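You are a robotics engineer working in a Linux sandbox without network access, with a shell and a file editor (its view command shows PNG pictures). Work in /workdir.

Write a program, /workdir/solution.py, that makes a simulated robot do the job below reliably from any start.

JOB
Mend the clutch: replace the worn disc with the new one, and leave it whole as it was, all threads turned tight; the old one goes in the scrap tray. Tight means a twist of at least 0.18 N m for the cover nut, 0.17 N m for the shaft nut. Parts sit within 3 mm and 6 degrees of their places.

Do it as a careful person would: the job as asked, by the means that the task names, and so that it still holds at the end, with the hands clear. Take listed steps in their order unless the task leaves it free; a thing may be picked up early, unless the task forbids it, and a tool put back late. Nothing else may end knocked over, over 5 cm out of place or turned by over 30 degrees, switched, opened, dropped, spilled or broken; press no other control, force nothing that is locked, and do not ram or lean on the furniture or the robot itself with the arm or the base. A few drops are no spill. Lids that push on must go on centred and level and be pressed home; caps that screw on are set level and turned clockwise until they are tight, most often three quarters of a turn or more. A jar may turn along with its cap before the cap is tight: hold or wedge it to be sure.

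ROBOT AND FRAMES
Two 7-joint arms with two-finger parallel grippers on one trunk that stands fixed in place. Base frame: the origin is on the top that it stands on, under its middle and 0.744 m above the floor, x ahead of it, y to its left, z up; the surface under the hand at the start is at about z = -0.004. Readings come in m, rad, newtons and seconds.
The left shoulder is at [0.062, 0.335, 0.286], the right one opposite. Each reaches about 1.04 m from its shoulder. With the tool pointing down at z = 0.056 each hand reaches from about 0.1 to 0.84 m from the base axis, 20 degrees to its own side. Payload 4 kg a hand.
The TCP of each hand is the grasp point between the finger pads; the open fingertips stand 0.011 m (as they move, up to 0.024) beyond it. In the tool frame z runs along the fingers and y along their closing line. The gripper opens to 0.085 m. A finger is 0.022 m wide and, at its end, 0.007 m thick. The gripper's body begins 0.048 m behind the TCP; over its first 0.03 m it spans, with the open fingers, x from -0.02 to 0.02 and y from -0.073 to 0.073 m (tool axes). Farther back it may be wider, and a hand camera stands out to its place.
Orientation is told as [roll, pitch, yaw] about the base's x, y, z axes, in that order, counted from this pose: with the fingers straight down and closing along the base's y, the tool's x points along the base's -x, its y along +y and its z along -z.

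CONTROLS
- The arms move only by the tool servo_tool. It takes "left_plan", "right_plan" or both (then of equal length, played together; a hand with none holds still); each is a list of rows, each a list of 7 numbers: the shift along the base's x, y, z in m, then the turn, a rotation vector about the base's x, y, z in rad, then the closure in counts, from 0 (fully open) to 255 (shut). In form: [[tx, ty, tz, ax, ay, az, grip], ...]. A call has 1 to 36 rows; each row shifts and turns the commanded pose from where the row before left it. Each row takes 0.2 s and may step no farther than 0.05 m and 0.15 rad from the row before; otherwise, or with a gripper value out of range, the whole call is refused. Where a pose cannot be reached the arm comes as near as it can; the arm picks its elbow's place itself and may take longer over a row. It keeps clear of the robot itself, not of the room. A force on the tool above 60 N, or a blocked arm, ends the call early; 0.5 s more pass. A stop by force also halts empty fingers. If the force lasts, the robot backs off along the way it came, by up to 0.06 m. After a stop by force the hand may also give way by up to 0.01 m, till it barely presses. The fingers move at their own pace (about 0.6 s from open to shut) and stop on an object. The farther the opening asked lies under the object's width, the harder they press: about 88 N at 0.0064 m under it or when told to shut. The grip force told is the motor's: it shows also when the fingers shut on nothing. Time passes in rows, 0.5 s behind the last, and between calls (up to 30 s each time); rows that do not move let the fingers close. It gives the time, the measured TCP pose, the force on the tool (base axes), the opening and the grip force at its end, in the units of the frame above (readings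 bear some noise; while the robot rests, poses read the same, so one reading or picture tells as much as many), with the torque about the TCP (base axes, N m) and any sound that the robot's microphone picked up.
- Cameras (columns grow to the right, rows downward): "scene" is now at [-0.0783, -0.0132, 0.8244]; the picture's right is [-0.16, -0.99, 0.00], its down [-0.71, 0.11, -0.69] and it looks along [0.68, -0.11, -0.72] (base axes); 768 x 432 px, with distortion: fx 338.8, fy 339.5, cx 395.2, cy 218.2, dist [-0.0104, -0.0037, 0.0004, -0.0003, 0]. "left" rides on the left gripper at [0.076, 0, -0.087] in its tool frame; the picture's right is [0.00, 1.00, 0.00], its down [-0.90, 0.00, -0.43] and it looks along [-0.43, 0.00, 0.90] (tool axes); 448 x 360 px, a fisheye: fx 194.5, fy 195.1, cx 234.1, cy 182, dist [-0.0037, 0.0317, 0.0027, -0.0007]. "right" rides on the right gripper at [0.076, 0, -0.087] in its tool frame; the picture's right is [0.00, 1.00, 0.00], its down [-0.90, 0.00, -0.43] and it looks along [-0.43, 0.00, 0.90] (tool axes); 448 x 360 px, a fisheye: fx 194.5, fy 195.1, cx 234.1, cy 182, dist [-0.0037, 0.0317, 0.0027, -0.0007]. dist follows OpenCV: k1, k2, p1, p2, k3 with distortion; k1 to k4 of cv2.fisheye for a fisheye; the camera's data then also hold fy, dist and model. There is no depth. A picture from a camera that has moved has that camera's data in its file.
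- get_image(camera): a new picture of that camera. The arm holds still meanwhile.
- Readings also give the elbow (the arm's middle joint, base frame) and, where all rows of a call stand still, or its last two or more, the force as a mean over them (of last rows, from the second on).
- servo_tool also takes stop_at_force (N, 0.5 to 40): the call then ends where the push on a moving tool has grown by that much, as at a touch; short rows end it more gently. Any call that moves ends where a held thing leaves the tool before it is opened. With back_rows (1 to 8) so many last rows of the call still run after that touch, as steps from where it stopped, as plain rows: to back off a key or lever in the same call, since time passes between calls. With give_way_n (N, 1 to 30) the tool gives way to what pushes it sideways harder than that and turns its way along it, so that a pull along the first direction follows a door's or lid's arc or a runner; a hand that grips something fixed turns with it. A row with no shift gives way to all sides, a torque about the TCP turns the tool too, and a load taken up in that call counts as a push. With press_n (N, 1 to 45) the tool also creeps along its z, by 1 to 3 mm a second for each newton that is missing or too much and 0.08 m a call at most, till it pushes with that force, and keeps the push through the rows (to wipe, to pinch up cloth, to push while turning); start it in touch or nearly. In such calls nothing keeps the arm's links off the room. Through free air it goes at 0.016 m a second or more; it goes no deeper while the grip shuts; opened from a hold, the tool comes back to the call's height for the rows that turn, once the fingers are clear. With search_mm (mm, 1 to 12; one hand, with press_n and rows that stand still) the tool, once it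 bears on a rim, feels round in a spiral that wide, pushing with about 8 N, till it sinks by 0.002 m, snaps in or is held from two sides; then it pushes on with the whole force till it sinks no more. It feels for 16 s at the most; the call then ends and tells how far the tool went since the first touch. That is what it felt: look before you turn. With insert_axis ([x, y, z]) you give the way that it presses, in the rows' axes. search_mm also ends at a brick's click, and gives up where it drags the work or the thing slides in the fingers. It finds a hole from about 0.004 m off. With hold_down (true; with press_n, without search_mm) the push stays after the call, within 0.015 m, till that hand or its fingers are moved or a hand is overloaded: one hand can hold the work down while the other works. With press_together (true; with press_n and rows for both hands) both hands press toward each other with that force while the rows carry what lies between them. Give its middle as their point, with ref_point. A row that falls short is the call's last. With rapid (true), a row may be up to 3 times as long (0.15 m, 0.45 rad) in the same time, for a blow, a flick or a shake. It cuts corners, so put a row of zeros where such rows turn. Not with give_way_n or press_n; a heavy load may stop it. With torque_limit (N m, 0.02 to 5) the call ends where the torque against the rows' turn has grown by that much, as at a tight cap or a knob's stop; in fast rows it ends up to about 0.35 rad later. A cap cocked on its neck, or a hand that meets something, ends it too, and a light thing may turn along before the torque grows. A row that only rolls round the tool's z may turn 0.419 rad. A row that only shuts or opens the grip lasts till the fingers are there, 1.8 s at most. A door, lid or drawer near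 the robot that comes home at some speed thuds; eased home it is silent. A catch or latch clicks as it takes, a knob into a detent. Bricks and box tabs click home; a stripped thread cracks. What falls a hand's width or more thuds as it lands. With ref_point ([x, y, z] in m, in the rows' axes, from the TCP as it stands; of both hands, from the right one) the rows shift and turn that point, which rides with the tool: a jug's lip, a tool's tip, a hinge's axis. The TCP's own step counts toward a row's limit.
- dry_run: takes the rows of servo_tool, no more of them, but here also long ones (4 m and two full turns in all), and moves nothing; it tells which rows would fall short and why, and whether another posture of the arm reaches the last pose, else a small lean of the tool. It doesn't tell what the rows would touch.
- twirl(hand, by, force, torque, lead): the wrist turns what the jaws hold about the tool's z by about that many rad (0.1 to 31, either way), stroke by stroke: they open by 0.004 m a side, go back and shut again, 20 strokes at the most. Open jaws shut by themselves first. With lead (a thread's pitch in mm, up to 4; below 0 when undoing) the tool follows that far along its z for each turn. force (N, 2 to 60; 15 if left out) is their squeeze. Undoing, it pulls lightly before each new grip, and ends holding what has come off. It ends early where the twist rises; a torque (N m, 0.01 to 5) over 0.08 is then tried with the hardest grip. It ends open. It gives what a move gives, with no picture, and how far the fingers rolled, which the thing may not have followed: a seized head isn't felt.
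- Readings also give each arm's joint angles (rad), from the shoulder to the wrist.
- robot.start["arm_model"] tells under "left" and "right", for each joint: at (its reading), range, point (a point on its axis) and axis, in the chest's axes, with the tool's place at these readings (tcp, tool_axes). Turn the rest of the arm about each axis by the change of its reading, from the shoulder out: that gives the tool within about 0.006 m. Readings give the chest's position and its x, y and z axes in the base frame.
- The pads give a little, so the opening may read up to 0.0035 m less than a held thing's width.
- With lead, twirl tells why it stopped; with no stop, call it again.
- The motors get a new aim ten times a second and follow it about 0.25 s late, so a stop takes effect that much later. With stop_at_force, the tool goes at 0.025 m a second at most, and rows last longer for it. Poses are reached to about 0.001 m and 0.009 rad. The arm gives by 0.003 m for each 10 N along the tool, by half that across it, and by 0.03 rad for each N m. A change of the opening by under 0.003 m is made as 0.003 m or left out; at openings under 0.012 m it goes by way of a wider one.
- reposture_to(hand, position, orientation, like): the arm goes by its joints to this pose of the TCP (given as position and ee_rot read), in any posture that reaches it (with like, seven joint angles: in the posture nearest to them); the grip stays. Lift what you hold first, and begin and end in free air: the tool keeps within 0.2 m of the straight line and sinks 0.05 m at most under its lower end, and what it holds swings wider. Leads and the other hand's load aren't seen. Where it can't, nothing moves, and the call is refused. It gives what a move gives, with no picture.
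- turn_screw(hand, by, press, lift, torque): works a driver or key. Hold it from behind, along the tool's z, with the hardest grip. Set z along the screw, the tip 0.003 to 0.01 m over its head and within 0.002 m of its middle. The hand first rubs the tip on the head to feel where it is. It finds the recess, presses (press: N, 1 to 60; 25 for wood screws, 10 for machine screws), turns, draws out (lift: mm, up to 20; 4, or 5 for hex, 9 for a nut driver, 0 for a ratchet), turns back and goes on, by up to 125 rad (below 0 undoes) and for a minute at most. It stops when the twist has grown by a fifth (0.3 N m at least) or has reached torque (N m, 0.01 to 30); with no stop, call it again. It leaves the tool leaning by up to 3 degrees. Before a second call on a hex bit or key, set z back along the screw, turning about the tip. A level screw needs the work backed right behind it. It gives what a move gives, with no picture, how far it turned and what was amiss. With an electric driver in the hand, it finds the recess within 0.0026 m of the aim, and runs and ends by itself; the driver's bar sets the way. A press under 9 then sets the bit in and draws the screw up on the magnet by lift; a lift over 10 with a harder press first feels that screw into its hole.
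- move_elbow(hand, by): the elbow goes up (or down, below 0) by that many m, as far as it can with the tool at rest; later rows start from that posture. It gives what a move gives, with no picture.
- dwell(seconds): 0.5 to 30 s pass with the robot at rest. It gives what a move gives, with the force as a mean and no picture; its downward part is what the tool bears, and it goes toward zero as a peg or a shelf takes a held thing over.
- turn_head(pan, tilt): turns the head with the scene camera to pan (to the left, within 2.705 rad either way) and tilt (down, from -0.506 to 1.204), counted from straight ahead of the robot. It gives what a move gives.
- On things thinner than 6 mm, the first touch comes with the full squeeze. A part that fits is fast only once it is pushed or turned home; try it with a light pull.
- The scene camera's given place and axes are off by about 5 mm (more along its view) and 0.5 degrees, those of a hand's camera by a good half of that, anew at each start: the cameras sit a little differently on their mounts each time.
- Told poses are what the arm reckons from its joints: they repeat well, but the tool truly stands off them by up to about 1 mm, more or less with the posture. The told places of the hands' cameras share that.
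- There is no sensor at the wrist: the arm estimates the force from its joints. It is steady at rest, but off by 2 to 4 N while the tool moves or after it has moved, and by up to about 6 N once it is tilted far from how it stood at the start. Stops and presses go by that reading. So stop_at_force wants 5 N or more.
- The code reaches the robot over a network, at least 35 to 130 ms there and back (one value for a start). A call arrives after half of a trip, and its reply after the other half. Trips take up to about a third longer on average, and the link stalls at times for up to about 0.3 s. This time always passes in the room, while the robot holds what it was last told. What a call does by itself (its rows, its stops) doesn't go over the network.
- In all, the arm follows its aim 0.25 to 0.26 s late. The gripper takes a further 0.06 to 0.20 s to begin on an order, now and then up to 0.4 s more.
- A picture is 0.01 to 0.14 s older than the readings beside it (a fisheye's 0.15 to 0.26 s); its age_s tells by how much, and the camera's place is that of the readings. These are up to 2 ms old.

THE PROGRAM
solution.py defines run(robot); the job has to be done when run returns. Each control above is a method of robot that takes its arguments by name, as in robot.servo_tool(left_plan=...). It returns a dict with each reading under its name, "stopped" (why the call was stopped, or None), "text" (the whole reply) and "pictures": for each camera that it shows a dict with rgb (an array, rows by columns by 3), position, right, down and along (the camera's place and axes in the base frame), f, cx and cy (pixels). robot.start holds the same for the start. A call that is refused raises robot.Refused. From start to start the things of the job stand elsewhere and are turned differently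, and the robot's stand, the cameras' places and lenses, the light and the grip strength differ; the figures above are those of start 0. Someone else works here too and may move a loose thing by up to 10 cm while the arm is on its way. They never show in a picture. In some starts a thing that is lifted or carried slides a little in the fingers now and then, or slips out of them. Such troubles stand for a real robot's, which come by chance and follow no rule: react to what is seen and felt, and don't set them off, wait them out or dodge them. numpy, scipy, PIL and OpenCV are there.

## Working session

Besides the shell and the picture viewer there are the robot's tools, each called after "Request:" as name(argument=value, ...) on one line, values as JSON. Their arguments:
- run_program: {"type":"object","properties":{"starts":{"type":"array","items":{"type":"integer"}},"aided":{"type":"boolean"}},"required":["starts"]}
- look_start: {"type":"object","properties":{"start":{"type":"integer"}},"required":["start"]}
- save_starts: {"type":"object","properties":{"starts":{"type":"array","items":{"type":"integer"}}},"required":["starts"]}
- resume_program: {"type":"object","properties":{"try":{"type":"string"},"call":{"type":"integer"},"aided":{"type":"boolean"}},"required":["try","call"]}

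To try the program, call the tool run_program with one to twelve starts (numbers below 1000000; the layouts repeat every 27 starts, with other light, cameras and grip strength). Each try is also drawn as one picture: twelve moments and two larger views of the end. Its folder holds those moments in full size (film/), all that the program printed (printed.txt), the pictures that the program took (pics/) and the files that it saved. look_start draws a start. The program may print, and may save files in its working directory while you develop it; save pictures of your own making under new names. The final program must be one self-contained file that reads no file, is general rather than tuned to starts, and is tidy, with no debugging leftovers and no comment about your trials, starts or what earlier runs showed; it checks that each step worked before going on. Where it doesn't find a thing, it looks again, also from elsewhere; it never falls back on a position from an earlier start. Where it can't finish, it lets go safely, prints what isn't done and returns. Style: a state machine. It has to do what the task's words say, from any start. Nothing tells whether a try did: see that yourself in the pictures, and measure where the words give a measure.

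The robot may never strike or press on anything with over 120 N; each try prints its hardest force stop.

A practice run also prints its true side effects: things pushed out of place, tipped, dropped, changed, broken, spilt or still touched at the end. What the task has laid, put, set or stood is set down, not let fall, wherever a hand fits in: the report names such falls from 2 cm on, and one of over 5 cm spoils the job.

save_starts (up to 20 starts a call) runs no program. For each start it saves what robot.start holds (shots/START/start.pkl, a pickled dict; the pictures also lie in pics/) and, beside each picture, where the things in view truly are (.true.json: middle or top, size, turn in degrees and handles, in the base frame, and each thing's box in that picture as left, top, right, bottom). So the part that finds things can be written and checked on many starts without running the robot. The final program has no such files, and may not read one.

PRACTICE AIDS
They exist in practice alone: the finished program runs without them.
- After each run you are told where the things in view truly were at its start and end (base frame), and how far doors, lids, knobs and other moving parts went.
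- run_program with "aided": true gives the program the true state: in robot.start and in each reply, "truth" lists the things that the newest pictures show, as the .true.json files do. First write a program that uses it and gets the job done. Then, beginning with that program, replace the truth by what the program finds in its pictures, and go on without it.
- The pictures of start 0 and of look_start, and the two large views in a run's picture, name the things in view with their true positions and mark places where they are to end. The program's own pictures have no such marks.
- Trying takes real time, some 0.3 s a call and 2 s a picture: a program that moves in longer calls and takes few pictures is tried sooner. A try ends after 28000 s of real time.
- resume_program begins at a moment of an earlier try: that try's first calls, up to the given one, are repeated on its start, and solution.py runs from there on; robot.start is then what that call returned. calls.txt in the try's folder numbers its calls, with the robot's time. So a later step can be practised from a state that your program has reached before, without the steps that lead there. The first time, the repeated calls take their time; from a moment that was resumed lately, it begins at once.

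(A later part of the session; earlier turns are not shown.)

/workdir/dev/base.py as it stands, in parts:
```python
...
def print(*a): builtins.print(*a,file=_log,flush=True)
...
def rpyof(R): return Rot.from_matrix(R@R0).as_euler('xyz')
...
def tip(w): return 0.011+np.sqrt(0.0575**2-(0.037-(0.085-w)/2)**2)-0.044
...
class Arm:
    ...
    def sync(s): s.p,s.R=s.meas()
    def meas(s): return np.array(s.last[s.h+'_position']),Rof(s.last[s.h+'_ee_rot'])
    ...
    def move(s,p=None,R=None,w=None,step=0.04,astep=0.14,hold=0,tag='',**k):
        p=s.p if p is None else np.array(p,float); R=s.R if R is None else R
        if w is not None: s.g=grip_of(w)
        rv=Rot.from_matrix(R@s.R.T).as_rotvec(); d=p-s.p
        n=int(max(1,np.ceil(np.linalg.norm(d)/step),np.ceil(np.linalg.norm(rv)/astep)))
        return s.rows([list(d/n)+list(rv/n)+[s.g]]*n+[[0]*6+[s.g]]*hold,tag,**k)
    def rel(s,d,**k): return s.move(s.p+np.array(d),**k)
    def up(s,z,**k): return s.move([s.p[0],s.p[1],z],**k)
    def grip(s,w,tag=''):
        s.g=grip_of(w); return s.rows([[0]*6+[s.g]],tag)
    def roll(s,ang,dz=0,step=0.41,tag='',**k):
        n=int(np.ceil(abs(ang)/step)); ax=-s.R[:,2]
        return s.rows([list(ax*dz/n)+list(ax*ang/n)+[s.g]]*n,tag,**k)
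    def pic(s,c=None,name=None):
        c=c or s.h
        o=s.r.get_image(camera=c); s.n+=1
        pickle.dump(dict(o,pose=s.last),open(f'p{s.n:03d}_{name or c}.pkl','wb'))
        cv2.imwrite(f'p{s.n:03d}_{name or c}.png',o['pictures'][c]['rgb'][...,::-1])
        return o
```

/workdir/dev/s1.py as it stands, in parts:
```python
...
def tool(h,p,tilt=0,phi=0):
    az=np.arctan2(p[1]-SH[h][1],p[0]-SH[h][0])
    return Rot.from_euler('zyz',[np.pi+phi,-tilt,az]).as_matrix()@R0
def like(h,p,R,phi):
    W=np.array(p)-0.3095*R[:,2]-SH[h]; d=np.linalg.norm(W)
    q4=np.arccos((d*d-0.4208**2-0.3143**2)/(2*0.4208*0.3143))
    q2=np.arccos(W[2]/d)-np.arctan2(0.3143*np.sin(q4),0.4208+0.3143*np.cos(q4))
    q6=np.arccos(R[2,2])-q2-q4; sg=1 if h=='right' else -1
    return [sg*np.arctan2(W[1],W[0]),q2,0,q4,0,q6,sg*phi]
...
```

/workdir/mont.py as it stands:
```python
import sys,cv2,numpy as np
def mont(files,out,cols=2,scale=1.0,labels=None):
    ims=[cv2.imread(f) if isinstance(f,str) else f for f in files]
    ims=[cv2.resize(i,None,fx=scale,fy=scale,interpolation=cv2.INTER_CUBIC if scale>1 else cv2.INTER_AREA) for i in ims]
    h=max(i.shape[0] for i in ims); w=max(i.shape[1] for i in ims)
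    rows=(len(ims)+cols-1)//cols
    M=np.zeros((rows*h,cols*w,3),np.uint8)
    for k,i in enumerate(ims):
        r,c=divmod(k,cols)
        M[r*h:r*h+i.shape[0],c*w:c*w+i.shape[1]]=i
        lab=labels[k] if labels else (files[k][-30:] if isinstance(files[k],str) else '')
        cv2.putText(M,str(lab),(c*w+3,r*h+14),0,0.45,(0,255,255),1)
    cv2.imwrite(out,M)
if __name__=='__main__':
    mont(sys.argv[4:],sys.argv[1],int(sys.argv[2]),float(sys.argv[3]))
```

Request:
run_program(starts=[15,16,17,18,19,20,21,22,23,24,25,26], aided=true)

```text
start 15: the program ran to its end; ended at 59 s after 36 calls; force stops 0; side effects: none; picture: runs/011_start15/film.png
truly, at the start (base frame, m): new disc middle [0.947, 0.156, 0.009], turned -50.0 degrees; clutch cover middle [0.666, -0.281, 0.071], turned 84.0 degrees; belt pulley middle [0.666, -0.281, 0.117], turned 84.0 degrees; cover nut middle [0.658, -0.361, 0.064], turned 84.0 degrees; cover nut middle [0.674, -0.202, 0.064], turned -45.0 degrees; shaft nut middle [0.666, -0.281, 0.136], turned 156.0 degrees; scrap tray top [0.879, -0.061, 0.003], turned 20.0 degrees; leaflet middle [0.446, -0.33, 0.133], turned 84.0 degrees; leaflet middle [0.561, 0.101, 0.133], turned -96.0 degrees; tension nut middle [0.282, -0.258, 0.014], turned -96.0 degrees; tension nut middle [0.277, -0.314, 0.014], turned -96.0 degrees; tension nut middle [0.288, -0.203, 0.014], turned -96.0 degrees; beehive spring middle [0.226, -0.253, 0.015], turned -96.0 degrees; beehive spring middle [0.221, -0.309, 0.015], turned -96.0 degrees; beehive spring middle [0.232, -0.197, 0.015], turned -96.0 degrees; spring board middle [0.226, -0.253, 0.003], turned -96.0 degrees
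truly, at the end (base frame, m): new disc middle [0.947, 0.156, 0.009], turned -50.0 degrees; clutch cover middle [0.666, -0.281, 0.071], turned 84.0 degrees; belt pulley middle [0.666, -0.281, 0.117], turned 84.0 degrees; cover nut middle [0.658, -0.361, 0.064], turned 84.0 degrees; cover nut middle [0.674, -0.202, 0.064], turned -45.0 degrees; shaft nut middle [0.666, -0.281, 0.136], turned 156.0 degrees; scrap tray top [0.879, -0.061, 0.003], turned 20.0 degrees; leaflet middle [0.446, -0.33, 0.133], turned 84.0 degrees; leaflet middle [0.482, 0.591, 0.133], turned 84.0 degrees; scrap tray middle [0.879, -0.061, 0.01], turned 20.0 degrees; felt washer middle [0.347, 0.312, 0.019], turned -96.0 degrees; leaflet middle [0.561, 0.101, 0.133], turned -96.0 degrees; felt washer middle [0.34, 0.248, 0.019], turned -96.0 degrees; tension nut middle [0.282, -0.258, 0.014], turned -96.0 degrees; tension nut middle [0.288, -0.203, 0.014], turned -96.0 degrees; tension disc middle [0.277, 0.255, 0.018], turned -96.0 degrees

start 16: the program ran to its end; ended at 61 s after 36 calls; force stops 0; side effects: none; picture: runs/011_start16/film.png
truly, at the start (base frame, m): new disc middle [0.767, -0.021, 0.01], turned 85.0 degrees; clutch cover middle [0.672, -0.243, 0.071], turned 87.0 degrees; belt pulley middle [0.672, -0.243, 0.116], turned 87.0 degrees; cover nut middle [0.668, -0.322, 0.064], turned -109.0 degrees; cover nut middle [0.676, -0.165, 0.064], turned 87.0 degrees; shaft nut middle [0.672, -0.243, 0.134], turned 87.0 degrees; scrap tray top [0.852, 0.132, 0.003], turned 87.0 degrees; leaflet middle [0.455, -0.303, 0.134], turned 87.0 degrees; leaflet middle [0.549, 0.133, 0.134], turned -93.0 degrees; tension nut middle [0.29, -0.301, 0.016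], turned -93.0 degrees; tension nut middle [0.293, -0.239, 0.016], turned -93.0 degrees; tension nut middle [0.296, -0.177, 0.016], turned -93.0 degrees; felt washer middle [0.313, 0.212, 0.018], turned -93.0 degrees; eyelet bar middle [0.324, 0.014, 0.009], turned -93.0 degrees; beehive spring middle [0.228, -0.298, 0.018], turned -93.0 degrees; beehive spring middle [0.231, -0.236, 0.018], turned -93.0 degrees
truly, at the end (base frame, m): new disc middle [0.767, -0.021, 0.01], turned 85.0 degrees; clutch cover middle [0.672, -0.243, 0.071], turned 87.0 degrees; belt pulley middle [0.672, -0.243, 0.116], turned 87.0 degrees; cover nut middle [0.668, -0.322, 0.064], turned -109.0 degrees; cover nut middle [0.676, -0.165, 0.064], turned 87.0 degrees; shaft nut middle [0.672, -0.243, 0.134], turned 87.0 degrees; scrap tray top [0.852, 0.132, 0.003], turned 87.0 degrees; leaflet middle [0.455, -0.303, 0.134], turned 87.0 degrees; leaflet middle [0.446, 0.619, 0.134], turned 87.0 degrees; felt washer middle [0.319, 0.329, 0.018], turned -93.0 degrees; leaflet middle [0.549, 0.133, 0.134], turned -93.0 degrees; felt washer middle [0.316, 0.27, 0.018], turned -93.0 degrees; tension nut middle [0.293, -0.239, 0.016], turned -93.0 degrees; tension nut middle [0.296, -0.177, 0.016], turned -93.0 degrees; tension nut middle [0.29, -0.301, 0.016], turned -93.0 degrees; tension disc middle [0.257, 0.273, 0.018], turned -93.0 degrees

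start 17: the program ran to its end; ended at 63 s after 36 calls; force stops 0; side effects: none; picture: runs/011_start17/film.png
truly, at the start (base frame, m): new disc middle [0.735, 0.154, 0.0], turned -81.0 degrees; clutch cover middle [0.703, -0.29, 0.058], turned 96.0 degrees; belt pulley middle [0.703, -0.29, 0.1], turned 96.0 degrees; cover nut middle [0.71, -0.363, 0.052], turned -132.0 degrees; cover nut middle [0.696, -0.216, 0.051], turned 96.0 degrees; shaft nut middle [0.703, -0.29, 0.116], turned 96.0 degrees; leaflet middle [0.526, 0.065, 0.114], turned -84.0 degrees; felt washer middle [0.282, 0.105, 0.009], turned -84.0 degrees; tension nut middle [0.321, -0.282, 0.007], turned -84.0 degrees; scrap tray middle [0.745, -0.051, 0.002], turned -105.0 degrees; felt washer middle [0.276, 0.165, 0.009], turned -84.0 degrees; beehive spring middle [0.261, -0.288, 0.007], turned -84.0 degrees; tension nut middle [0.327, -0.342, 0.007], turned -84.0 degrees; beehive spring middle [0.267, -0.348, 0.007], turned -84.0 degrees; seat bush middle [0.201, -0.294, 0.004], turned -84.0 degrees; eyelet bar middle [0.321, -0.087, 0.0], turned -84.0 degrees
truly, at the end (base frame, m): new disc middle [0.735, 0.154, 0.0], turned -81.0 degrees; clutch cover middle [0.703, -0.29, 0.058], turned 96.0 degrees; belt pulley middle [0.703, -0.29, 0.1], turned 96.0 degrees; cover nut middle [0.71, -0.363, 0.052], turned -132.0 degrees; cover nut middle [0.696, -0.216, 0.051], turned 96.0 degrees; shaft nut middle [0.703, -0.29, 0.116], turned 96.0 degrees; scrap tray top [0.745, -0.051, -0.005], turned -105.0 degrees; leaflet middle [0.521, -0.381, 0.114], turned 94.0 degrees; scrap tray middle [0.745, -0.051, 0.002], turned -105.0 degrees; leaflet middle [0.351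, 0.53, 0.114], turned 96.0 degrees; leaflet middle [0.526, 0.065, 0.114], turned -84.0 degrees; tension nut middle [0.327, -0.342, 0.007], turned -84.0 degrees; tension nut middle [0.321, -0.282, 0.007], turned -84.0 degrees; tension nut middle [0.333, -0.402, 0.007], turned -84.0 degrees

start 18: the program ran to its end; ended at 61 s after 36 calls; force stops 0; side effects: none; picture: runs/011_start18/film.png
truly, at the start (base frame, m): new disc middle [0.8, 0.158, 0.011], turned 167.0 degrees; clutch cover middle [0.681, -0.308, 0.072], turned 95.0 degrees; belt pulley middle [0.681, -0.308, 0.117], turned 95.0 degrees; cover nut middle [0.688, -0.387, 0.065], turned 117.0 degrees; cover nut middle [0.675, -0.23, 0.065], turned -61.0 degrees; shaft nut middle [0.681, -0.308, 0.134], turned 95.0 degrees; leaflet middle [0.455, -0.408, 0.129], turned 96.0 degrees; leaflet middle [0.509, 0.048, 0.129], turned -85.0 degrees; tension nut middle [0.295, -0.3, 0.016], turned -85.0 degrees; tension nut middle [0.3, -0.356, 0.016], turned -85.0 degrees; felt washer middle [0.267, 0.092, 0.019], turned -85.0 degrees; tension nut middle [0.305, -0.412, 0.016], turned -85.0 degrees; felt washer middle [0.262, 0.153, 0.019], turned -85.0 degrees; tension disc middle [0.206, 0.087, 0.019], turned -85.0 degrees; beehive spring middle [0.239, -0.305, 0.018], turned -85.0 degrees; beehive spring middle [0.244, -0.361, 0.018], turned -85.0 degrees
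truly, at the end (base frame, m): new disc middle [0.8, 0.158, 0.011], turned 167.0 degrees; clutch cover middle [0.681, -0.308, 0.072], turned 95.0 degrees; belt pulley middle [0.681, -0.308, 0.117], turned 95.0 degrees; cover nut middle [0.688, -0.387, 0.065], turned 117.0 degrees; cover nut middle [0.675, -0.23, 0.065], turned -61.0 degrees; shaft nut middle [0.681, -0.308, 0.134], turned 95.0 degrees; scrap tray top [0.753, -0.113, 0.004], turned -23.0 degrees; leaflet middle [0.455, -0.408, 0.129], turned 96.0 degrees; scrap tray middle [0.753, -0.113, 0.011], turned -23.0 degrees; leaflet middle [0.342, 0.516, 0.129], turned 95.0 degrees; leaflet middle [0.509, 0.048, 0.129], turned -85.0 degrees; tension nut middle [0.3, -0.356, 0.016], turned -85.0 degrees; tension nut middle [0.295, -0.3, 0.016], turned -85.0 degrees; tension nut middle [0.305, -0.412, 0.016], turned -85.0 degrees

start 19: the program ran to its end; ended at 64 s after 36 calls; force stops 0; side effects: none; picture: runs/011_start19/film.png
truly, at the start (base frame, m): new disc middle [0.84, 0.214, 0.004], turned 159.0 degrees; clutch cover middle [0.689, -0.31, 0.063], turned 93.0 degrees; belt pulley middle [0.689, -0.31, 0.107], turned 93.0 degrees; cover nut middle [0.693, -0.386, 0.056], turned 93.0 degrees; cover nut middle [0.685, -0.234, 0.056], turned 93.0 degrees; shaft nut middle [0.689, -0.31, 0.124], turned -56.0 degrees; scrap tray top [0.824, -0.05, -0.003], turned 165.0 degrees; leaflet middle [0.474, -0.387, 0.125], turned 92.0 degrees; leaflet middle [0.528, 0.052, 0.125], turned -87.0 degrees; tension nut middle [0.308, -0.283, 0.009], turned -87.0 degrees; tension nut middle [0.312, -0.345, 0.009], turned -87.0 degrees; tension nut middle [0.315, -0.407, 0.009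], turned -87.0 degrees; beehive spring middle [0.247, -0.286, 0.011], turned -87.0 degrees; beehive spring middle [0.25, -0.348, 0.011], turned -87.0 degrees; spring board middle [0.25, -0.348, -0.002], turned -87.0 degrees; beehive spring middle [0.253, -0.41, 0.011], turned -87.0 degrees
truly, at the end (base frame, m): new disc middle [0.84, 0.214, 0.004], turned 159.0 degrees; clutch cover middle [0.689, -0.31, 0.063], turned 93.0 degrees; belt pulley middle [0.689, -0.31, 0.107], turned 93.0 degrees; cover nut middle [0.693, -0.386, 0.056], turned 93.0 degrees; cover nut middle [0.685, -0.234, 0.056], turned 93.0 degrees; shaft nut middle [0.689, -0.31, 0.124], turned -56.0 degrees; scrap tray top [0.824, -0.05, -0.003], turned 165.0 degrees; leaflet middle [0.474, -0.387, 0.125], turned 92.0 degrees; leaflet middle [0.376, 0.525, 0.125], turned 93.0 degrees; scrap tray middle [0.824, -0.05, 0.004], turned 165.0 degrees; leaflet middle [0.528, 0.052, 0.125], turned -87.0 degrees; tension nut middle [0.312, -0.345, 0.009], turned -87.0 degrees; tension nut middle [0.308, -0.283, 0.009], turned -87.0 degrees; tension nut middle [0.315, -0.407, 0.009], turned -87.0 degrees

start 20: the program ran to its end; ended at 62 s after 36 calls; force stops 0; side effects: none; picture: runs/011_start20/film.png
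truly, at the start (base frame, m): new disc middle [0.84, -0.234, 0.007], turned 106.0 degrees; clutch cover middle [0.658, -0.293, 0.068], turned 89.0 degrees; belt pulley middle [0.658, -0.293, 0.113], turned 89.0 degrees; cover nut middle [0.657, -0.372, 0.062], turned 67.0 degrees; cover nut middle [0.659, -0.215, 0.062], turned 24.0 degrees; shaft nut middle [0.658, -0.293, 0.13], turned 89.0 degrees; scrap tray top [0.825, 0.024, 0.0], turned 58.0 degrees; leaflet middle [0.443, -0.359, 0.133], turned 89.0 degrees; leaflet middle [0.524, 0.079, 0.133], turned -91.0 degrees; tension nut middle [0.279, -0.363, 0.012], turned -91.0 degrees; tension nut middle [0.28, -0.301, 0.012], turned -91.0 degrees; beehive spring middle [0.217, -0.362, 0.013], turned -91.0 degrees; tension nut middle [0.281, -0.239, 0.012], turned -91.0 degrees; beehive spring middle [0.218, -0.3, 0.013], turned -91.0 degrees; spring board middle [0.218, -0.3, 0.0], turned -91.0 degrees; felt washer middle [0.285, 0.15, 0.015], turned -91.0 degrees
truly, at the end (base frame, m): new disc middle [0.84, -0.234, 0.007], turned 106.0 degrees; clutch cover middle [0.658, -0.293, 0.068], turned 89.0 degrees; belt pulley middle [0.658, -0.293, 0.113], turned 89.0 degrees; cover nut middle [0.657, -0.372, 0.062], turned 67.0 degrees; cover nut middle [0.659, -0.215, 0.062], turned 24.0 degrees; shaft nut middle [0.658, -0.293, 0.13], turned 89.0 degrees; scrap tray top [0.825, 0.024, 0.0], turned 58.0 degrees; leaflet middle [0.443, -0.359, 0.133], turned 89.0 degrees; leaflet middle [0.405, 0.562, 0.133], turned 89.0 degrees; scrap tray middle [0.825, 0.024, 0.007], turned 58.0 degrees; leaflet middle [0.524, 0.079, 0.133], turned -91.0 degrees; tension nut middle [0.28, -0.301, 0.012], turned -91.0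 degrees; tension nut middle [0.281, -0.239, 0.012], turned -91.0 degrees; felt washer middle [0.287, 0.268, 0.015], turned -91.0 degrees; tension nut middle [0.279, -0.363, 0.012], turned -91.0 degrees

start 21: the program ran to its end; ended at 60 s after 32 calls; force stops 0; side effects: none; picture: runs/011_start21/film.png
truly, at the start (base frame, m): new disc middle [0.194, 0.151, 0.009], turned 49.0 degrees; clutch cover middle [0.313, 0.399, 0.067], turned -94.0 degrees; belt pulley middle [0.313, 0.399, 0.11], turned -94.0 degrees; cover nut middle [0.318, 0.473, 0.06], turned -94.0 degrees; cover nut middle [0.308, 0.324, 0.06], turned -94.0 degrees; shaft nut middle [0.313, 0.399, 0.126], turned -94.0 degrees; scrap tray top [0.162, -0.076, 0.003], turned -31.0 degrees; leaflet middle [0.428, 0.02, 0.135], turned 86.0 degrees; leaflet middle [0.531, 0.454, 0.135], turned -94.0 degrees; scrap tray middle [0.162, -0.076, 0.01], turned -31.0 degrees
truly, at the end (base frame, m): new disc middle [0.194, 0.151, 0.009], turned 49.0 degrees; clutch cover middle [0.313, 0.399, 0.067], turned -94.0 degrees; belt pulley middle [0.313, 0.399, 0.11], turned -94.0 degrees; cover nut middle [0.318, 0.473, 0.06], turned -94.0 degrees; cover nut middle [0.308, 0.324, 0.06], turned -94.0 degrees; shaft nut middle [0.313, 0.399, 0.126], turned -94.0 degrees; scrap tray top [0.162, -0.076, 0.003], turned -31.0 degrees; leaflet middle [0.531, 0.454, 0.135], turned -94.0 degrees; leaflet middle [0.522, -0.468, 0.135], turned -94.0 degrees; leaflet middle [0.428, 0.02, 0.135], turned 86.0 degrees; tension nut middle [0.691, 0.388, 0.015], turned 86.0 degrees; tension nut middle [0.687, 0.326, 0.015], turned 86.0 degrees; tension nut middle [0.695, 0.449, 0.015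], turned 86.0 degrees

start 22: the program ran to its end; ended at 59 s after 36 calls; force stops 0; side effects: none; picture: runs/011_start22/film.png
truly, at the start (base frame, m): new disc middle [0.735, -0.096, 0.007], turned 81.0 degrees; clutch cover middle [0.665, -0.284, 0.067], turned 90.0 degrees; belt pulley middle [0.665, -0.284, 0.112], turned 90.0 degrees; cover nut middle [0.664, -0.362, 0.06], turned 90.0 degrees; cover nut middle [0.665, -0.206, 0.062], turned -92.0 degrees; shaft nut middle [0.665, -0.284, 0.13], turned 90.0 degrees; scrap tray top [0.786, 0.081, 0.0], turned 96.0 degrees; leaflet middle [0.462, -0.358, 0.123], turned 95.0 degrees; tension nut middle [0.283, -0.296, 0.013], turned -90.0 degrees; tension nut middle [0.283, -0.355, 0.013], turned -90.0 degrees; tension nut middle [0.284, -0.238, 0.013], turned -90.0 degrees; leaflet middle [0.526, 0.087, 0.123], turned -90.0 degrees; beehive spring middle [0.225, -0.296, 0.015], turned -90.0 degrees; beehive spring middle [0.224, -0.355, 0.015], turned -90.0 degrees; beehive spring middle [0.225, -0.237, 0.015], turned -90.0 degrees; spring board middle [0.225, -0.296, 0.001], turned -90.0 degrees
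truly, at the end (base frame, m): new disc middle [0.735, -0.096, 0.007], turned 81.0 degrees; clutch cover middle [0.665, -0.284, 0.067], turned 90.0 degrees; belt pulley middle [0.665, -0.284, 0.112], turned 90.0 degrees; cover nut middle [0.664, -0.362, 0.06], turned 90.0 degrees; cover nut middle [0.665, -0.206, 0.062], turned -92.0 degrees; shaft nut middle [0.665, -0.284, 0.13], turned 90.0 degrees; scrap tray top [0.786, 0.081, 0.0], turned 96.0 degrees; leaflet middle [0.462, -0.358, 0.123], turned 95.0 degrees; leaflet middle [0.403, 0.568, 0.123], turned 90.0 degrees; leaflet middle [0.526, 0.087, 0.123], turned -90.0 degrees; felt washer middle [0.291, 0.276, 0.016], turned -90.0 degrees; tension nut middle [0.283, -0.296, 0.013], turned -90.0 degrees; tension nut middle [0.284, -0.238, 0.013], turned -90.0 degrees; tension nut middle [0.283, -0.355, 0.013], turned -90.0 degrees; scrap tray middle [0.786, 0.081, 0.007], turned 96.0 degrees

start 23: the program ran to its end; ended at 62 s after 36 calls; force stops 0; side effects: none; picture: runs/011_start23/film.png
truly, at the start (base frame, m): new disc middle [0.833, 0.272, 0.009], turned 46.0 degrees; clutch cover middle [0.666, -0.255, 0.069], turned 88.0 degrees; belt pulley middle [0.666, -0.255, 0.114], turned 88.0 degrees; cover nut middle [0.663, -0.333, 0.062], turned -103.0 degrees; cover nut middle [0.669, -0.177, 0.062], turned 88.0 degrees; shaft nut middle [0.666, -0.255, 0.131], turned 88.0 degrees; scrap tray top [0.802, 0.006, 0.002], turned 24.0 degrees; leaflet middle [0.54, 0.12, 0.128], turned -92.0 degrees; felt washer middle [0.305, 0.195, 0.017], turned -92.0 degrees; felt washer middle [0.308, 0.255, 0.017], turned -92.0 degrees; eyelet bar middle [0.316, 0.0, 0.007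], turned -92.0 degrees; tension disc middle [0.245, 0.198, 0.017], turned -92.0 degrees; leaflet middle [0.383, -0.754, 0.128], turned -92.0 degrees; felt washer middle [0.31, 0.316, 0.017], turned -92.0 degrees; tension disc middle [0.247, 0.258, 0.017], turned -92.0 degrees; waistband patch middle [0.22, -0.602, 0.017], turned -92.0 degrees
truly, at the end (base frame, m): new disc middle [0.833, 0.272, 0.009], turned 46.0 degrees; clutch cover middle [0.666, -0.255, 0.069], turned 88.0 degrees; belt pulley middle [0.666, -0.255, 0.114], turned 88.0 degrees; cover nut middle [0.663, -0.333, 0.062], turned -103.0 degrees; cover nut middle [0.669, -0.177, 0.062], turned 88.0 degrees; shaft nut middle [0.666, -0.255, 0.131], turned 88.0 degrees; scrap tray top [0.802, 0.006, 0.002], turned 24.0 degrees; leaflet middle [0.458, -0.314, 0.128], turned 93.0 degrees; scrap tray middle [0.802, 0.006, 0.009], turned 24.0 degrees; leaflet middle [0.434, 0.605, 0.128], turned 88.0 degrees; felt washer middle [0.31, 0.316, 0.017], turned -92.0 degrees; leaflet middle [0.54, 0.12, 0.128], turned -92.0 degrees; tension nut middle [0.288, -0.254, 0.014], turned -92.0 degrees; felt washer middle [0.308, 0.255, 0.017], turned -92.0 degrees; tension nut middle [0.291, -0.191, 0.014], turned -92.0 degrees; tension nut middle [0.286, -0.317, 0.014], turned -92.0 degrees

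start 24: the program ran to its end; ended at 62 s after 36 calls; force stops 0; side effects: none; picture: runs/011_start24/film.png
truly, at the start (base frame, m): new disc middle [0.821, -0.189, 0.008], turned -133.0 degrees; clutch cover middle [0.686, -0.329, 0.068], turned 94.0 degrees; belt pulley middle [0.686, -0.329, 0.112], turned 94.0 degrees; cover nut middle [0.691, -0.406, 0.06], turned 94.0 degrees; cover nut middle [0.68, -0.253, 0.06], turned 94.0 degrees; shaft nut middle [0.686, -0.329, 0.128], turned 94.0 degrees; scrap tray top [0.743, 0.169, 0.002], turned -135.0 degrees; leaflet middle [0.518, 0.029, 0.121], turned -86.0 degrees; leaflet middle [0.502, -0.392, 0.121], turned 90.0 degrees; tension nut middle [0.3, -0.316, 0.015], turned -86.0 degrees; tension nut middle [0.304, -0.372, 0.015], turned -86.0 degrees; scrap tray middle [0.743, 0.169, 0.009], turned -135.0 degrees; beehive spring middle [0.244, -0.321, 0.015], turned -86.0 degrees; beehive spring middle [0.248, -0.376, 0.015], turned -86.0 degrees; tension nut middle [0.308, -0.428, 0.015], turned -86.0 degrees; felt washer middle [0.272, 0.079, 0.016], turned -86.0 degrees
truly, at the end (base frame, m): new disc middle [0.821, -0.189, 0.008], turned -133.0 degrees; clutch cover middle [0.686, -0.329, 0.068], turned 94.0 degrees; belt pulley middle [0.686, -0.329, 0.112], turned 94.0 degrees; cover nut middle [0.691, -0.406, 0.06], turned 94.0 degrees; cover nut middle [0.68, -0.253, 0.06], turned 94.0 degrees; shaft nut middle [0.686, -0.329, 0.128], turned 94.0 degrees; scrap tray top [0.743, 0.169, 0.002], turned -135.0 degrees; leaflet middle [0.502, -0.392, 0.121], turned 90.0 degrees; leaflet middle [0.356, 0.499, 0.121], turned 94.0 degrees; leaflet middle [0.518, 0.029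, 0.121], turned -86.0 degrees; tension nut middle [0.304, -0.372, 0.015], turned -86.0 degrees; tension nut middle [0.3, -0.316, 0.015], turned -86.0 degrees; tension nut middle [0.308, -0.428, 0.015], turned -86.0 degrees

start 25: the program ran to its end; ended at 56 s after 32 calls; force stops 0; side effects: none; picture: runs/011_start25/film.png
truly, at the start (base frame, m): new disc middle [0.197, -0.173, 0.011], turned -34.0 degrees; clutch cover middle [0.262, 0.259, 0.072], turned -84.0 degrees; belt pulley middle [0.262, 0.259, 0.117], turned -84.0 degrees; cover nut middle [0.255, 0.338, 0.065], turned -84.0 degrees; cover nut middle [0.27, 0.181, 0.065], turned -84.0 degrees; shaft nut middle [0.262, 0.259, 0.137], turned 83.0 degrees; scrap tray top [0.175, 0.076, 0.004], turned -161.0 degrees; leaflet middle [0.44, -0.095, 0.136], turned 96.0 degrees; leaflet middle [0.468, 0.35, 0.136], turned -84.0 degrees; square mast middle [0.215, 0.737, 0.115], turned -84.0 degrees; leaflet middle [0.472, 0.793, 0.136], turned 96.0 degrees; scrap tray middle [0.175, 0.076, 0.011], turned -161.0 degrees; eyelet bar middle [0.645, 0.056, 0.01], turned 96.0 degrees
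truly, at the end (base frame, m): new disc middle [0.197, -0.173, 0.011], turned -34.0 degrees; clutch cover middle [0.262, 0.259, 0.072], turned -84.0 degrees; belt pulley middle [0.262, 0.259, 0.117], turned -84.0 degrees; cover nut middle [0.255, 0.338, 0.065], turned -84.0 degrees; cover nut middle [0.27, 0.181, 0.065], turned -84.0 degrees; shaft nut middle [0.262, 0.259, 0.137], turned 83.0 degrees; scrap tray top [0.175, 0.076, 0.004], turned -161.0 degrees; leaflet middle [0.468, 0.35, 0.136], turned -84.0 degrees; scrap tray middle [0.175, 0.076, 0.011], turned -161.0 degrees; leaflet middle [0.615, -0.56, 0.136], turned -84.0 degrees; leaflet middle [0.44, -0.095, 0.136], turned 96.0 degrees; tension nut middle [0.635, 0.312, 0.016], turned 96.0 degrees; tension nut middle [0.641, 0.248, 0.016], turned 96.0 degrees; tension nut middle [0.629, 0.376, 0.016], turned 96.0 degrees

start 26: the program ran to its end; ended at 62 s after 36 calls; force stops 0; side effects: none; picture: runs/011_start26/film.png
truly, at the start (base frame, m): new disc middle [0.768, -0.103, 0.005], turned 145.0 degrees; clutch cover middle [0.686, -0.308, 0.065], turned 94.0 degrees; belt pulley middle [0.686, -0.308, 0.109], turned 94.0 degrees; cover nut middle [0.691, -0.384, 0.058], turned 117.0 degrees; cover nut middle [0.68, -0.231, 0.057], turned 94.0 degrees; shaft nut middle [0.686, -0.308, 0.126], turned -34.0 degrees; leaflet middle [0.465, -0.391, 0.125], turned 96.0 degrees; leaflet middle [0.519, 0.052, 0.125], turned -86.0 degrees; tension nut middle [0.304, -0.288, 0.012], turned -86.0 degrees; tension nut middle [0.308, -0.349, 0.012], turned -86.0 degrees; felt washer middle [0.282, 0.095, 0.015], turned -86.0 degrees; felt washer middle [0.277, 0.16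, 0.015], turned -86.0 degrees; tension nut middle [0.313, -0.41, 0.012], turned -86.0 degrees; tension disc middle [0.217, 0.091, 0.015], turned -86.0 degrees; beehive spring middle [0.243, -0.292, 0.012], turned -86.0 degrees; beehive spring middle [0.248, -0.353, 0.012], turned -86.0 degrees
truly, at the end (base frame, m): new disc middle [0.768, -0.103, 0.005], turned 145.0 degrees; clutch cover middle [0.686, -0.308, 0.065], turned 94.0 degrees; belt pulley middle [0.686, -0.308, 0.109], turned 94.0 degrees; cover nut middle [0.691, -0.384, 0.058], turned 117.0 degrees; cover nut middle [0.68, -0.231, 0.057], turned 94.0 degrees; shaft nut middle [0.686, -0.308, 0.126], turned -34.0 degrees; scrap tray top [0.835, 0.149, -0.001], turned 59.0 degrees; leaflet middle [0.465, -0.391, 0.125], turned 96.0 degrees; leaflet middle [0.359, 0.522, 0.125], turned 94.0 degrees; leaflet middle [0.519, 0.052, 0.125], turned -86.0 degrees; tension nut middle [0.308, -0.349, 0.012], turned -86.0 degrees; tension nut middle [0.304, -0.288, 0.012], turned -86.0 degrees; tension nut middle [0.313, -0.41, 0.012], turned -86.0 degrees
```

```bash
cd /workdir; cat > dev/data.py <<'E'
import glob,pickle,json,numpy as np
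def sdir(s): return [d for d in sorted(glob.glob(f'/workdir/runs/*_start{s}')) if glob.glob(d+'/p*_c4.pkl')][0]
def load(s):
    D={}
    for f in sorted(glob.glob(sdir(s)+'/p0*.pkl')):
        o=pickle.load(open(f,'rb')); D[f.split('_')[-1][:-4]]=o
    return D
def cam(o): return list(o['pictures'].values())[0]
def truth(D):
    T={}
    for o in D.values():
        for t in o['truth']:
            if 'centre' in t: T.setdefault(t['name'],{})[tuple(np.round(t['centre'],2))]=t
            else: T.setdefault(t['name']+' top',{})[0]=t
    return {k:list(v.values()) for k,v in T.items()}
E
python3 - <<'E'
import sys; sys.path.insert(0,'dev')
from data import *
TT={}
for s in range(27):
    T=TT[s]=truth(load(s)); d=T['new disc'][0]; t=T['scrap tray top'][0]; c=T['shaft nut'][0]
    f=lambda p:'L%.2f R%.2f'%(np.hypot(p[0]-.062,p[1]-.335),np.hypot(p[0]-.062,p[1]+.335))
    print(s,'C',c['centre'][:2],'disc',d['centre'][:2],d['tilt'],f(d['centre']),'tray',t['top'][:2],f(t['top']),len(T['leaflet']))
pickle.dump(TT,open('truth.pkl','wb'))
E
grep -lE "SHORT|stopped" runs/0{09,10,11}*/log.txt
```

```text
0 C [0.646, -0.316] disc [0.768, -0.04] 0 L0.80 R0.77 tray [0.769, 0.137] L0.73 R0.85 3
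1 C [0.703, -0.328] disc [0.744, 0.169] 0 L0.70 R0.85 tray [0.827, -0.071] L0.87 R0.81 3
2 C [0.658, -0.284] disc [0.969, 0.155] 0 L0.92 R1.03 tray [0.781, 0.068] L0.77 R0.82 3
3 C [0.676, -0.276] disc [0.867, 0.195] 0 L0.82 R0.96 tray [0.789, -0.079] L0.84 R0.77 3
4 C [0.674, -0.267] disc [0.77, 0.163] 0 L0.73 R0.87 tray [0.857, -0.043] L0.88 R0.85 3
5 C [0.677, -0.226] disc [0.925, 0.193] 0 L0.87 R1.01 tray [0.902, -0.092] L0.94 R0.87 3
6 C [0.677, -0.23] disc [0.868, -0.058] 0 L0.90 R0.85 tray [0.849, 0.277] L0.79 R1.00 3
7 C [0.303, 0.179] disc [0.059, -0.202] 0 L0.54 R0.13 tray [0.201, -0.021] L0.38 R0.34 4
8 C [0.656, -0.318] disc [0.842, -0.157] 0 L0.92 R0.80 tray [0.857, 0.148] L0.82 R0.93 3
9 C [0.677, -0.249] disc [0.805, 0.256] 0 L0.75 R0.95 tray [0.828, -0.083] L0.87 R0.81 3
10 C [0.692, -0.326] disc [0.922, -0.156] 0 L0.99 R0.88 tray [0.779, 0.233] L0.72 R0.91 3
11 C [0.682, -0.25] disc [0.886, 0.226] 0 L0.83 R1.00 tray [0.809, 0.015] L0.81 R0.82 3
12 C [0.676, -0.249] disc [0.823, 0.218] 0 L0.77 R0.94 tray [0.811, -0.012] L0.83 R0.82 3
13 C [0.653, -0.276] disc [0.843, 0.236] 0 L0.79 R0.97 tray [0.786, -0.099] L0.84 R0.76 3
14 C [0.659, -0.274] disc [0.8, -0.148] 0 L0.88 R0.76 tray [0.87, 0.233] L0.81 R0.99 3
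15 C [0.666, -0.281] disc [0.947, 0.156] 0 L0.90 R1.01 tray [0.879, -0.061] L0.91 R0.86 3
16 C [0.672, -0.243] disc [0.767, -0.021] 0 L0.79 R0.77 tray [0.852, 0.132] L0.82 R0.92 3
17 C [0.703, -0.29] disc [0.735, 0.154] 0 L0.70 R0.83 tray [0.745, -0.051] L0.78 R0.74 3
18 C [0.681, -0.308] disc [0.8, 0.158] 0 L0.76 R0.89 tray [0.753, -0.113] L0.82 R0.73 3
19 C [0.689, -0.31] disc [0.84, 0.214] 0 L0.79 R0.95 tray [0.824, -0.05] L0.85 R0.81 3
20 C [0.658, -0.293] disc [0.84, -0.234] 0 L0.96 R0.78 tray [0.825, 0.024] L0.82 R0.84 3
21 C [0.313, 0.399] disc [0.194, 0.151] 0 L0.23 R0.50 tray [0.162, -0.076] L0.42 R0.28 3
22 C [0.665, -0.284] disc [0.735, -0.096] 0 L0.80 R0.71 tray [0.786, 0.081] L0.77 R0.84 3
23 C [0.666, -0.255] disc [0.833, 0.272] 0 L0.77 R0.98 tray [0.802, 0.006] L0.81 R0.81 3
24 C [0.686, -0.329] disc [0.821, -0.189] 0 L0.92 R0.77 tray [0.743, 0.169] L0.70 R0.85 3
25 C [0.262, 0.259] disc [0.197, -0.173] 0 L0.53 R0.21 tray [0.175, 0.076] L0.28 R0.43 3
26 C [0.686, -0.308] disc [0.768, -0.103] 0 L0.83 R0.74 tray [0.835, 0.149] L0.80 R0.91 3
runs/011_start25/log.txt
```

```bash
cd /workdir
cat > t2.py <<'E'
import pickle,numpy as np
TT=pickle.load(open('truth.pkl','rb'))
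SH={'left':np.array([0.062,0.335,0.286]),'right':np.array([0.062,-0.335,0.286])}
def leaf(t):
    a=np.radians(t['yaw']); ex=np.array([np.cos(a),np.sin(a),0]); ey=np.array([-np.sin(a),np.cos(a),0]); w,d,h=t['size']
    c=np.array([*t['centre'][:2],t['foot_top_z'][0]])
    u,v=np.meshgrid(np.linspace(-.5,.5,45),np.linspace(0,1,8))
    return (c+u[...,None]*w*ex+(-.5+.8*v[...,None])*d*ey+v[...,None]*h*np.array([0,0,1])).reshape(-1,3)
def seg(P,a,b):
    t=np.clip((P-a)@(b-a)/((b-a)@(b-a)),0,1); return np.linalg.norm(P-a-t[:,None]*(b-a),axis=1).min()
def best(h,p,P,sw=(0,),daz=(0,)):
    S=SH[h]; az=np.arctan2(p[1]-S[1],p[0]-S[0]); out=(-1,)
    for tilt in np.radians(np.arange(0,75,2.5)):
      for da in daz:
        z=np.array([np.sin(tilt)*np.cos(az+da),np.sin(tilt)*np.sin(az+da),-np.cos(tilt)])
        W=p-0.327*z; d=np.linalg.norm(W-S)
        if d>0.728 or d<.25: continue
        u=(W-S)/d; a=(0.4208**2-0.3143**2+d*d)/(2*d); r=np.sqrt(0.4208**2-a*a)
        n=np.array([0,0,1])-u*u[2]; n/=np.linalg.norm(n)
        for s in sw:
            E=S+a*u+r*(n*np.cos(s)+np.cross(u,n)*np.sin(s))
            c=min(seg(P,S,E)-0.046,seg(P,E,W)-0.04,seg(P,W,p-0.08*z)-0.042)
            out=max(out,(round(c,3),round(np.degrees(tilt)),round(d,3),s,da))
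    return out
for s,T in TT.items():
    if s in(7,21,25): continue
    P=np.vstack([leaf(t) for t in T['leaflet']]); r=[]
    for p in (np.array(T['new disc'][0]['centre'])+[0,0,.004],np.array(T['scrap tray top'][0]['top'])+[0,0,.018]):
        r.append(' '.join(h[0]+str(tuple(map(float,best(h,p,P)[:3]))) for h in SH))
    print(s,'disc',r[0],'| tray',r[1])
E
python3 t2.py
```

```text
0 disc l(0.04, 18.0, 0.702) r(0.057, 12.0, 0.696) | tray l(0.072, 10.0, 0.68) r(0.022, 25.0, 0.712)
1 disc l(0.074, 7.0, 0.661) r(0.011, 22.0, 0.723) | tray l(0.023, 28.0, 0.715) r(0.049, 20.0, 0.698)
2 disc l(0.011, 40.0, 0.715) r(-1.0,) | tray l(0.071, 12.0, 0.698) r(0.05, 20.0, 0.713)
3 disc l(0.037, 20.0, 0.706) r(-0.019, 70.0, 0.677) | tray l(0.023, 20.0, 0.726) r(0.056, 12.0, 0.702)
4 disc l(0.081, 10.0, 0.674) r(0.017, 25.0, 0.728) | tray l(0.031, 32.0, 0.705) r(0.052, 25.0, 0.709)
5 disc l(0.036, 32.0, 0.699) r(-0.029, 72.0, 0.723) | tray l(-0.019, 42.0, 0.722) r(0.075, 35.0, 0.687)
6 disc l(0.001, 32.0, 0.721) r(0.052, 28.0, 0.701) | tray l(0.065, 18.0, 0.692) r(-0.022, 60.0, 0.722)
8 disc l(-0.011, 38.0, 0.723) r(0.082, 20.0, 0.689) | tray l(0.057, 20.0, 0.706) r(-0.009, 40.0, 0.72)
9 disc l(0.073, 12.0, 0.678) r(-0.018, 48.0, 0.711) | tray l(0.018, 30.0, 0.709) r(0.064, 20.0, 0.695)
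10 disc l(-0.021, 70.0, 0.702) r(0.036, 32.0, 0.703) | tray l(0.083, 15.0, 0.642) r(-0.013, 35.0, 0.727)
11 disc l(0.066, 25.0, 0.693) r(-0.02, 65.0, 0.714) | tray l(0.067, 20.0, 0.702) r(0.063, 20.0, 0.714)
12 disc l(0.066, 12.0, 0.7) r(-0.02, 68.0, 0.657) | tray l(0.046, 20.0, 0.715) r(0.053, 20.0, 0.705)
13 disc l(0.061, 18.0, 0.69) r(-0.019, 63.0, 0.689) | tray l(0.028, 22.0, 0.72) r(0.072, 12.0, 0.692)
14 disc l(0.017, 30.0, 0.719) r(0.106, 12.0, 0.692) | tray l(0.074, 22.0, 0.69) r(-0.021, 68.0, 0.701)
15 disc l(0.01, 35.0, 0.715) r(-0.033, 72.0, 0.722) | tray l(0.005, 35.0, 0.72) r(0.046, 28.0, 0.711)
16 disc l(0.043, 15.0, 0.707) r(0.052, 12.0, 0.703) | tray l(0.053, 20.0, 0.705) r(-0.007, 38.0, 0.719)
17 disc l(0.103, 2.0, 0.684) r(0.043, 20.0, 0.72) | tray l(0.067, 12.0, 0.715) r(0.085, 5.0, 0.713)
18 disc l(0.086, 18.0, 0.662) r(0.019, 30.0, 0.724) | tray l(0.051, 20.0, 0.713) r(0.087, 7.0, 0.686)
19 disc l(0.077, 20.0, 0.676) r(-0.021, 53.0, 0.697) | tray l(0.042, 25.0, 0.716) r(0.061, 20.0, 0.703)
20 disc l(-0.019, 63.0, 0.685) r(0.111, 25.0, 0.647) | tray l(0.049, 22.0, 0.7) r(0.039, 25.0, 0.706)
22 disc l(0.055, 15.0, 0.716) r(0.088, 5.0, 0.688) | tray l(0.085, 15.0, 0.684) r(0.055, 22.0, 0.711)
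23 disc l(0.076, 15.0, 0.69) r(-0.024, 72.0, 0.692) | tray l(0.06, 20.0, 0.699) r(0.059, 20.0, 0.704)
24 disc l(0.009, 38.0, 0.723) r(0.107, 15.0, 0.69) | tray l(0.11, 7.0, 0.661) r(0.052, 22.0, 0.723)
26 disc l(0.04, 20.0, 0.72) r(0.075, 10.0, 0.688) | tray l(0.081, 22.0, 0.671) r(0.011, 35.0, 0.724)
```

```bash
cd /workdir; python3 mont.py v/a.png 4 1 runs/009_start2/p0*_{l0,l1,l2,l3,r0,r1,r2,c0,c1,c2,c3,c4}.png
```

```text
(no output)
```

View /workdir/v/a.png

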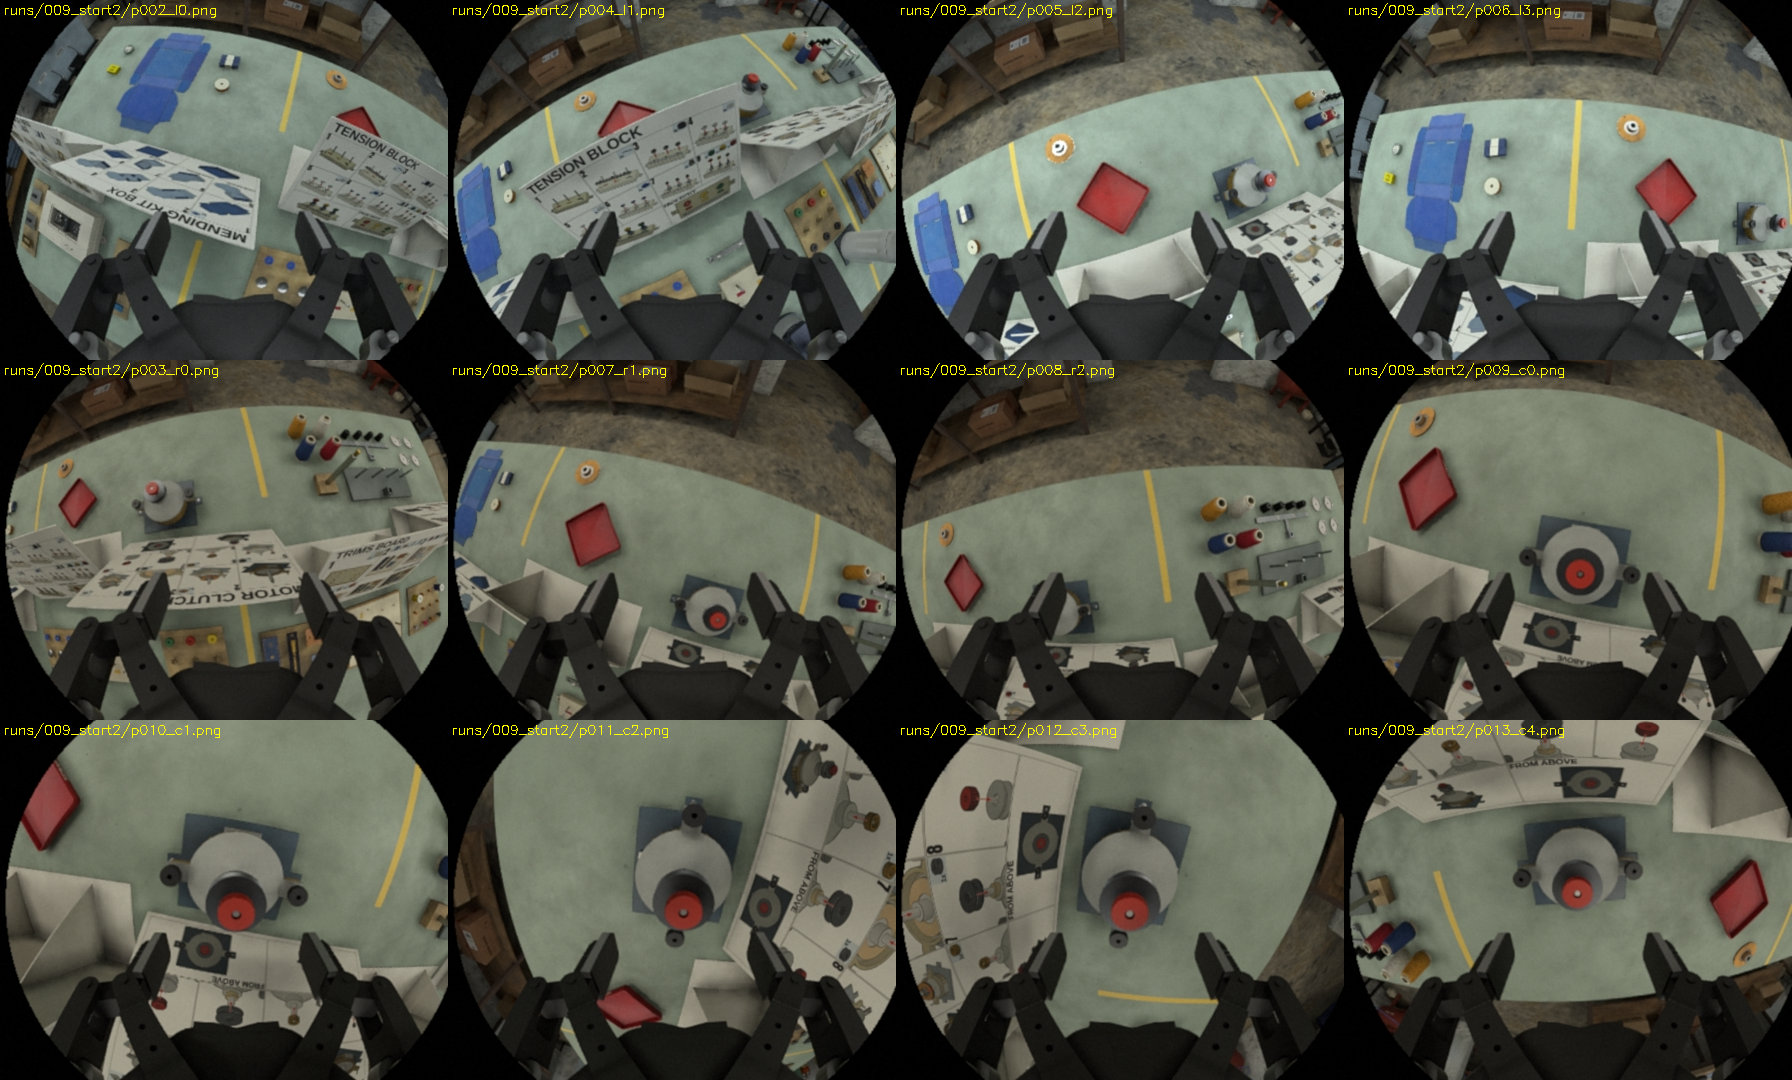

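```bash
cd /workdir
sed -n '1,/^def run/p' dev/s1.py | head -n -1 > dev/e5.py; cat >> dev/e5.py <<'E'
def run(robot):
    h='right'; a=Arm(robot,h)
    T={t['name']:t for t in robot.start['truth']}; C=np.array(T['shaft nut']['centre']); D=T['shaft nut']['size'][0]
    off={0.646:0.0,0.703:0.001,0.676:0.002,0.674:0.003}[C[0]]
    a.up(0.42); p=[0.5,-0.35,0.40]; R=tool(h,p,0.3)
    a.last=robot.reposture_to(hand=h,position=p,orientation=list(rpyof(R)),like=[float(x) for x in like(h,p,R,0)]); a.sync()
    o=robot.dry_run(right_plan=[[0.2,0,0,0,0,0,0],[0.3,0,0,0,0,0,0],[-0.4,0,0,0,0,0,0]]); print({k:v for k,v in o.items() if k!='truth'})
    a.move([C[0],C[1],0.33],tool(h,C,0.2)); a.move([C[0],C[1],0.19],tool(h,C,0),w=D+0.012); a.pic()
    a.roll(-2.9)
    zt=T['belt pulley']['foot_top_z'][1]+tip(D+.012); a.up(zt+0.008); a.up(zt-0.006,step=0.004,stop_at_force=8,tag='touch %.4f'%zt)
    z=a.meas()[0][2]+0.0025; a.move([C[0],C[1],z],tool(h,C,0,-2.9))
    def st(tag):
        o=a.last; t=[t for t in o['truth'] if t['name']=='shaft nut'][0]
        print(tag,'t',o['time_s'],'p',np.round(np.array(o[h+'_position'])*1000,1),'yaw',o[h+'_ee_rot'][2],'F',o[h+'_force'],'Tz',o[h+'_torque'][2],'g',o[h+'_finger_force'],'nut',t['centre'],t['yaw'],t['tilt'],(o['stopped'] or '')[:90],o.get('sound',''))
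    st('open'); a.grip(D-0.004); st('grip')
    for i in range(6): a.roll(0.04); st('loosen')
    first=0.24
    for i in range(10):
        a.roll(5.8-first,0.00125*5.8/6.28); first=0; z0=a.meas()[0][2]
        a.rel([0,0,0.003]); st('pull')
        if a.meas()[0][2]-z0>0.002: break
        a.rel([0,0,-0.003]); a.grip(D+0.01); a.roll(-5.8); a.grip(D-0.004)
    a.rel([0,0,0.015]); a.rel([off*.7,off*.7,0]); a.pic()
    a.rel([0,0,-0.025],step=0.004,stop_at_force=7); st('touch')
    a.rel([0,0,-0.0015]); st('press')
    for i in range(12):
        for k in range(2):
            o=a.roll(-2.9,-0.00125*2.9/6.28,torque_limit=0.3); st('turn')
            if o['stopped']: break
        if o['stopped'] and i>2: break
        if i<2: a.rel([0,0,0.004]); st('pull'); a.rel([0,0,-0.003])
        a.grip(D+0.01); q=a.last[h+'_joint angles'][6]; a.move([C[0],C[1],a.p[2]]) ; a.roll(5.8 if not o['stopped'] else 2.4-q); a.grip(D-0.004); st('grip')
    print(o['text'][-900:])
    a.grip(D+0.01); st('open'); a.roll(1.5); st('open'); a.grip(D-0.004); st('grip')
    for i in range(10): a.roll(-0.03); st('tighten')
    a.grip(D+0.01); st('open'); a.grip(0); st('hard')
    for i in range(14): a.roll(-0.05); st('tighten')
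    a.grip(D+0.01); st('open')
E
cat dev/base.py dev/e5.py > solution.py
```

```text
(no output)
```

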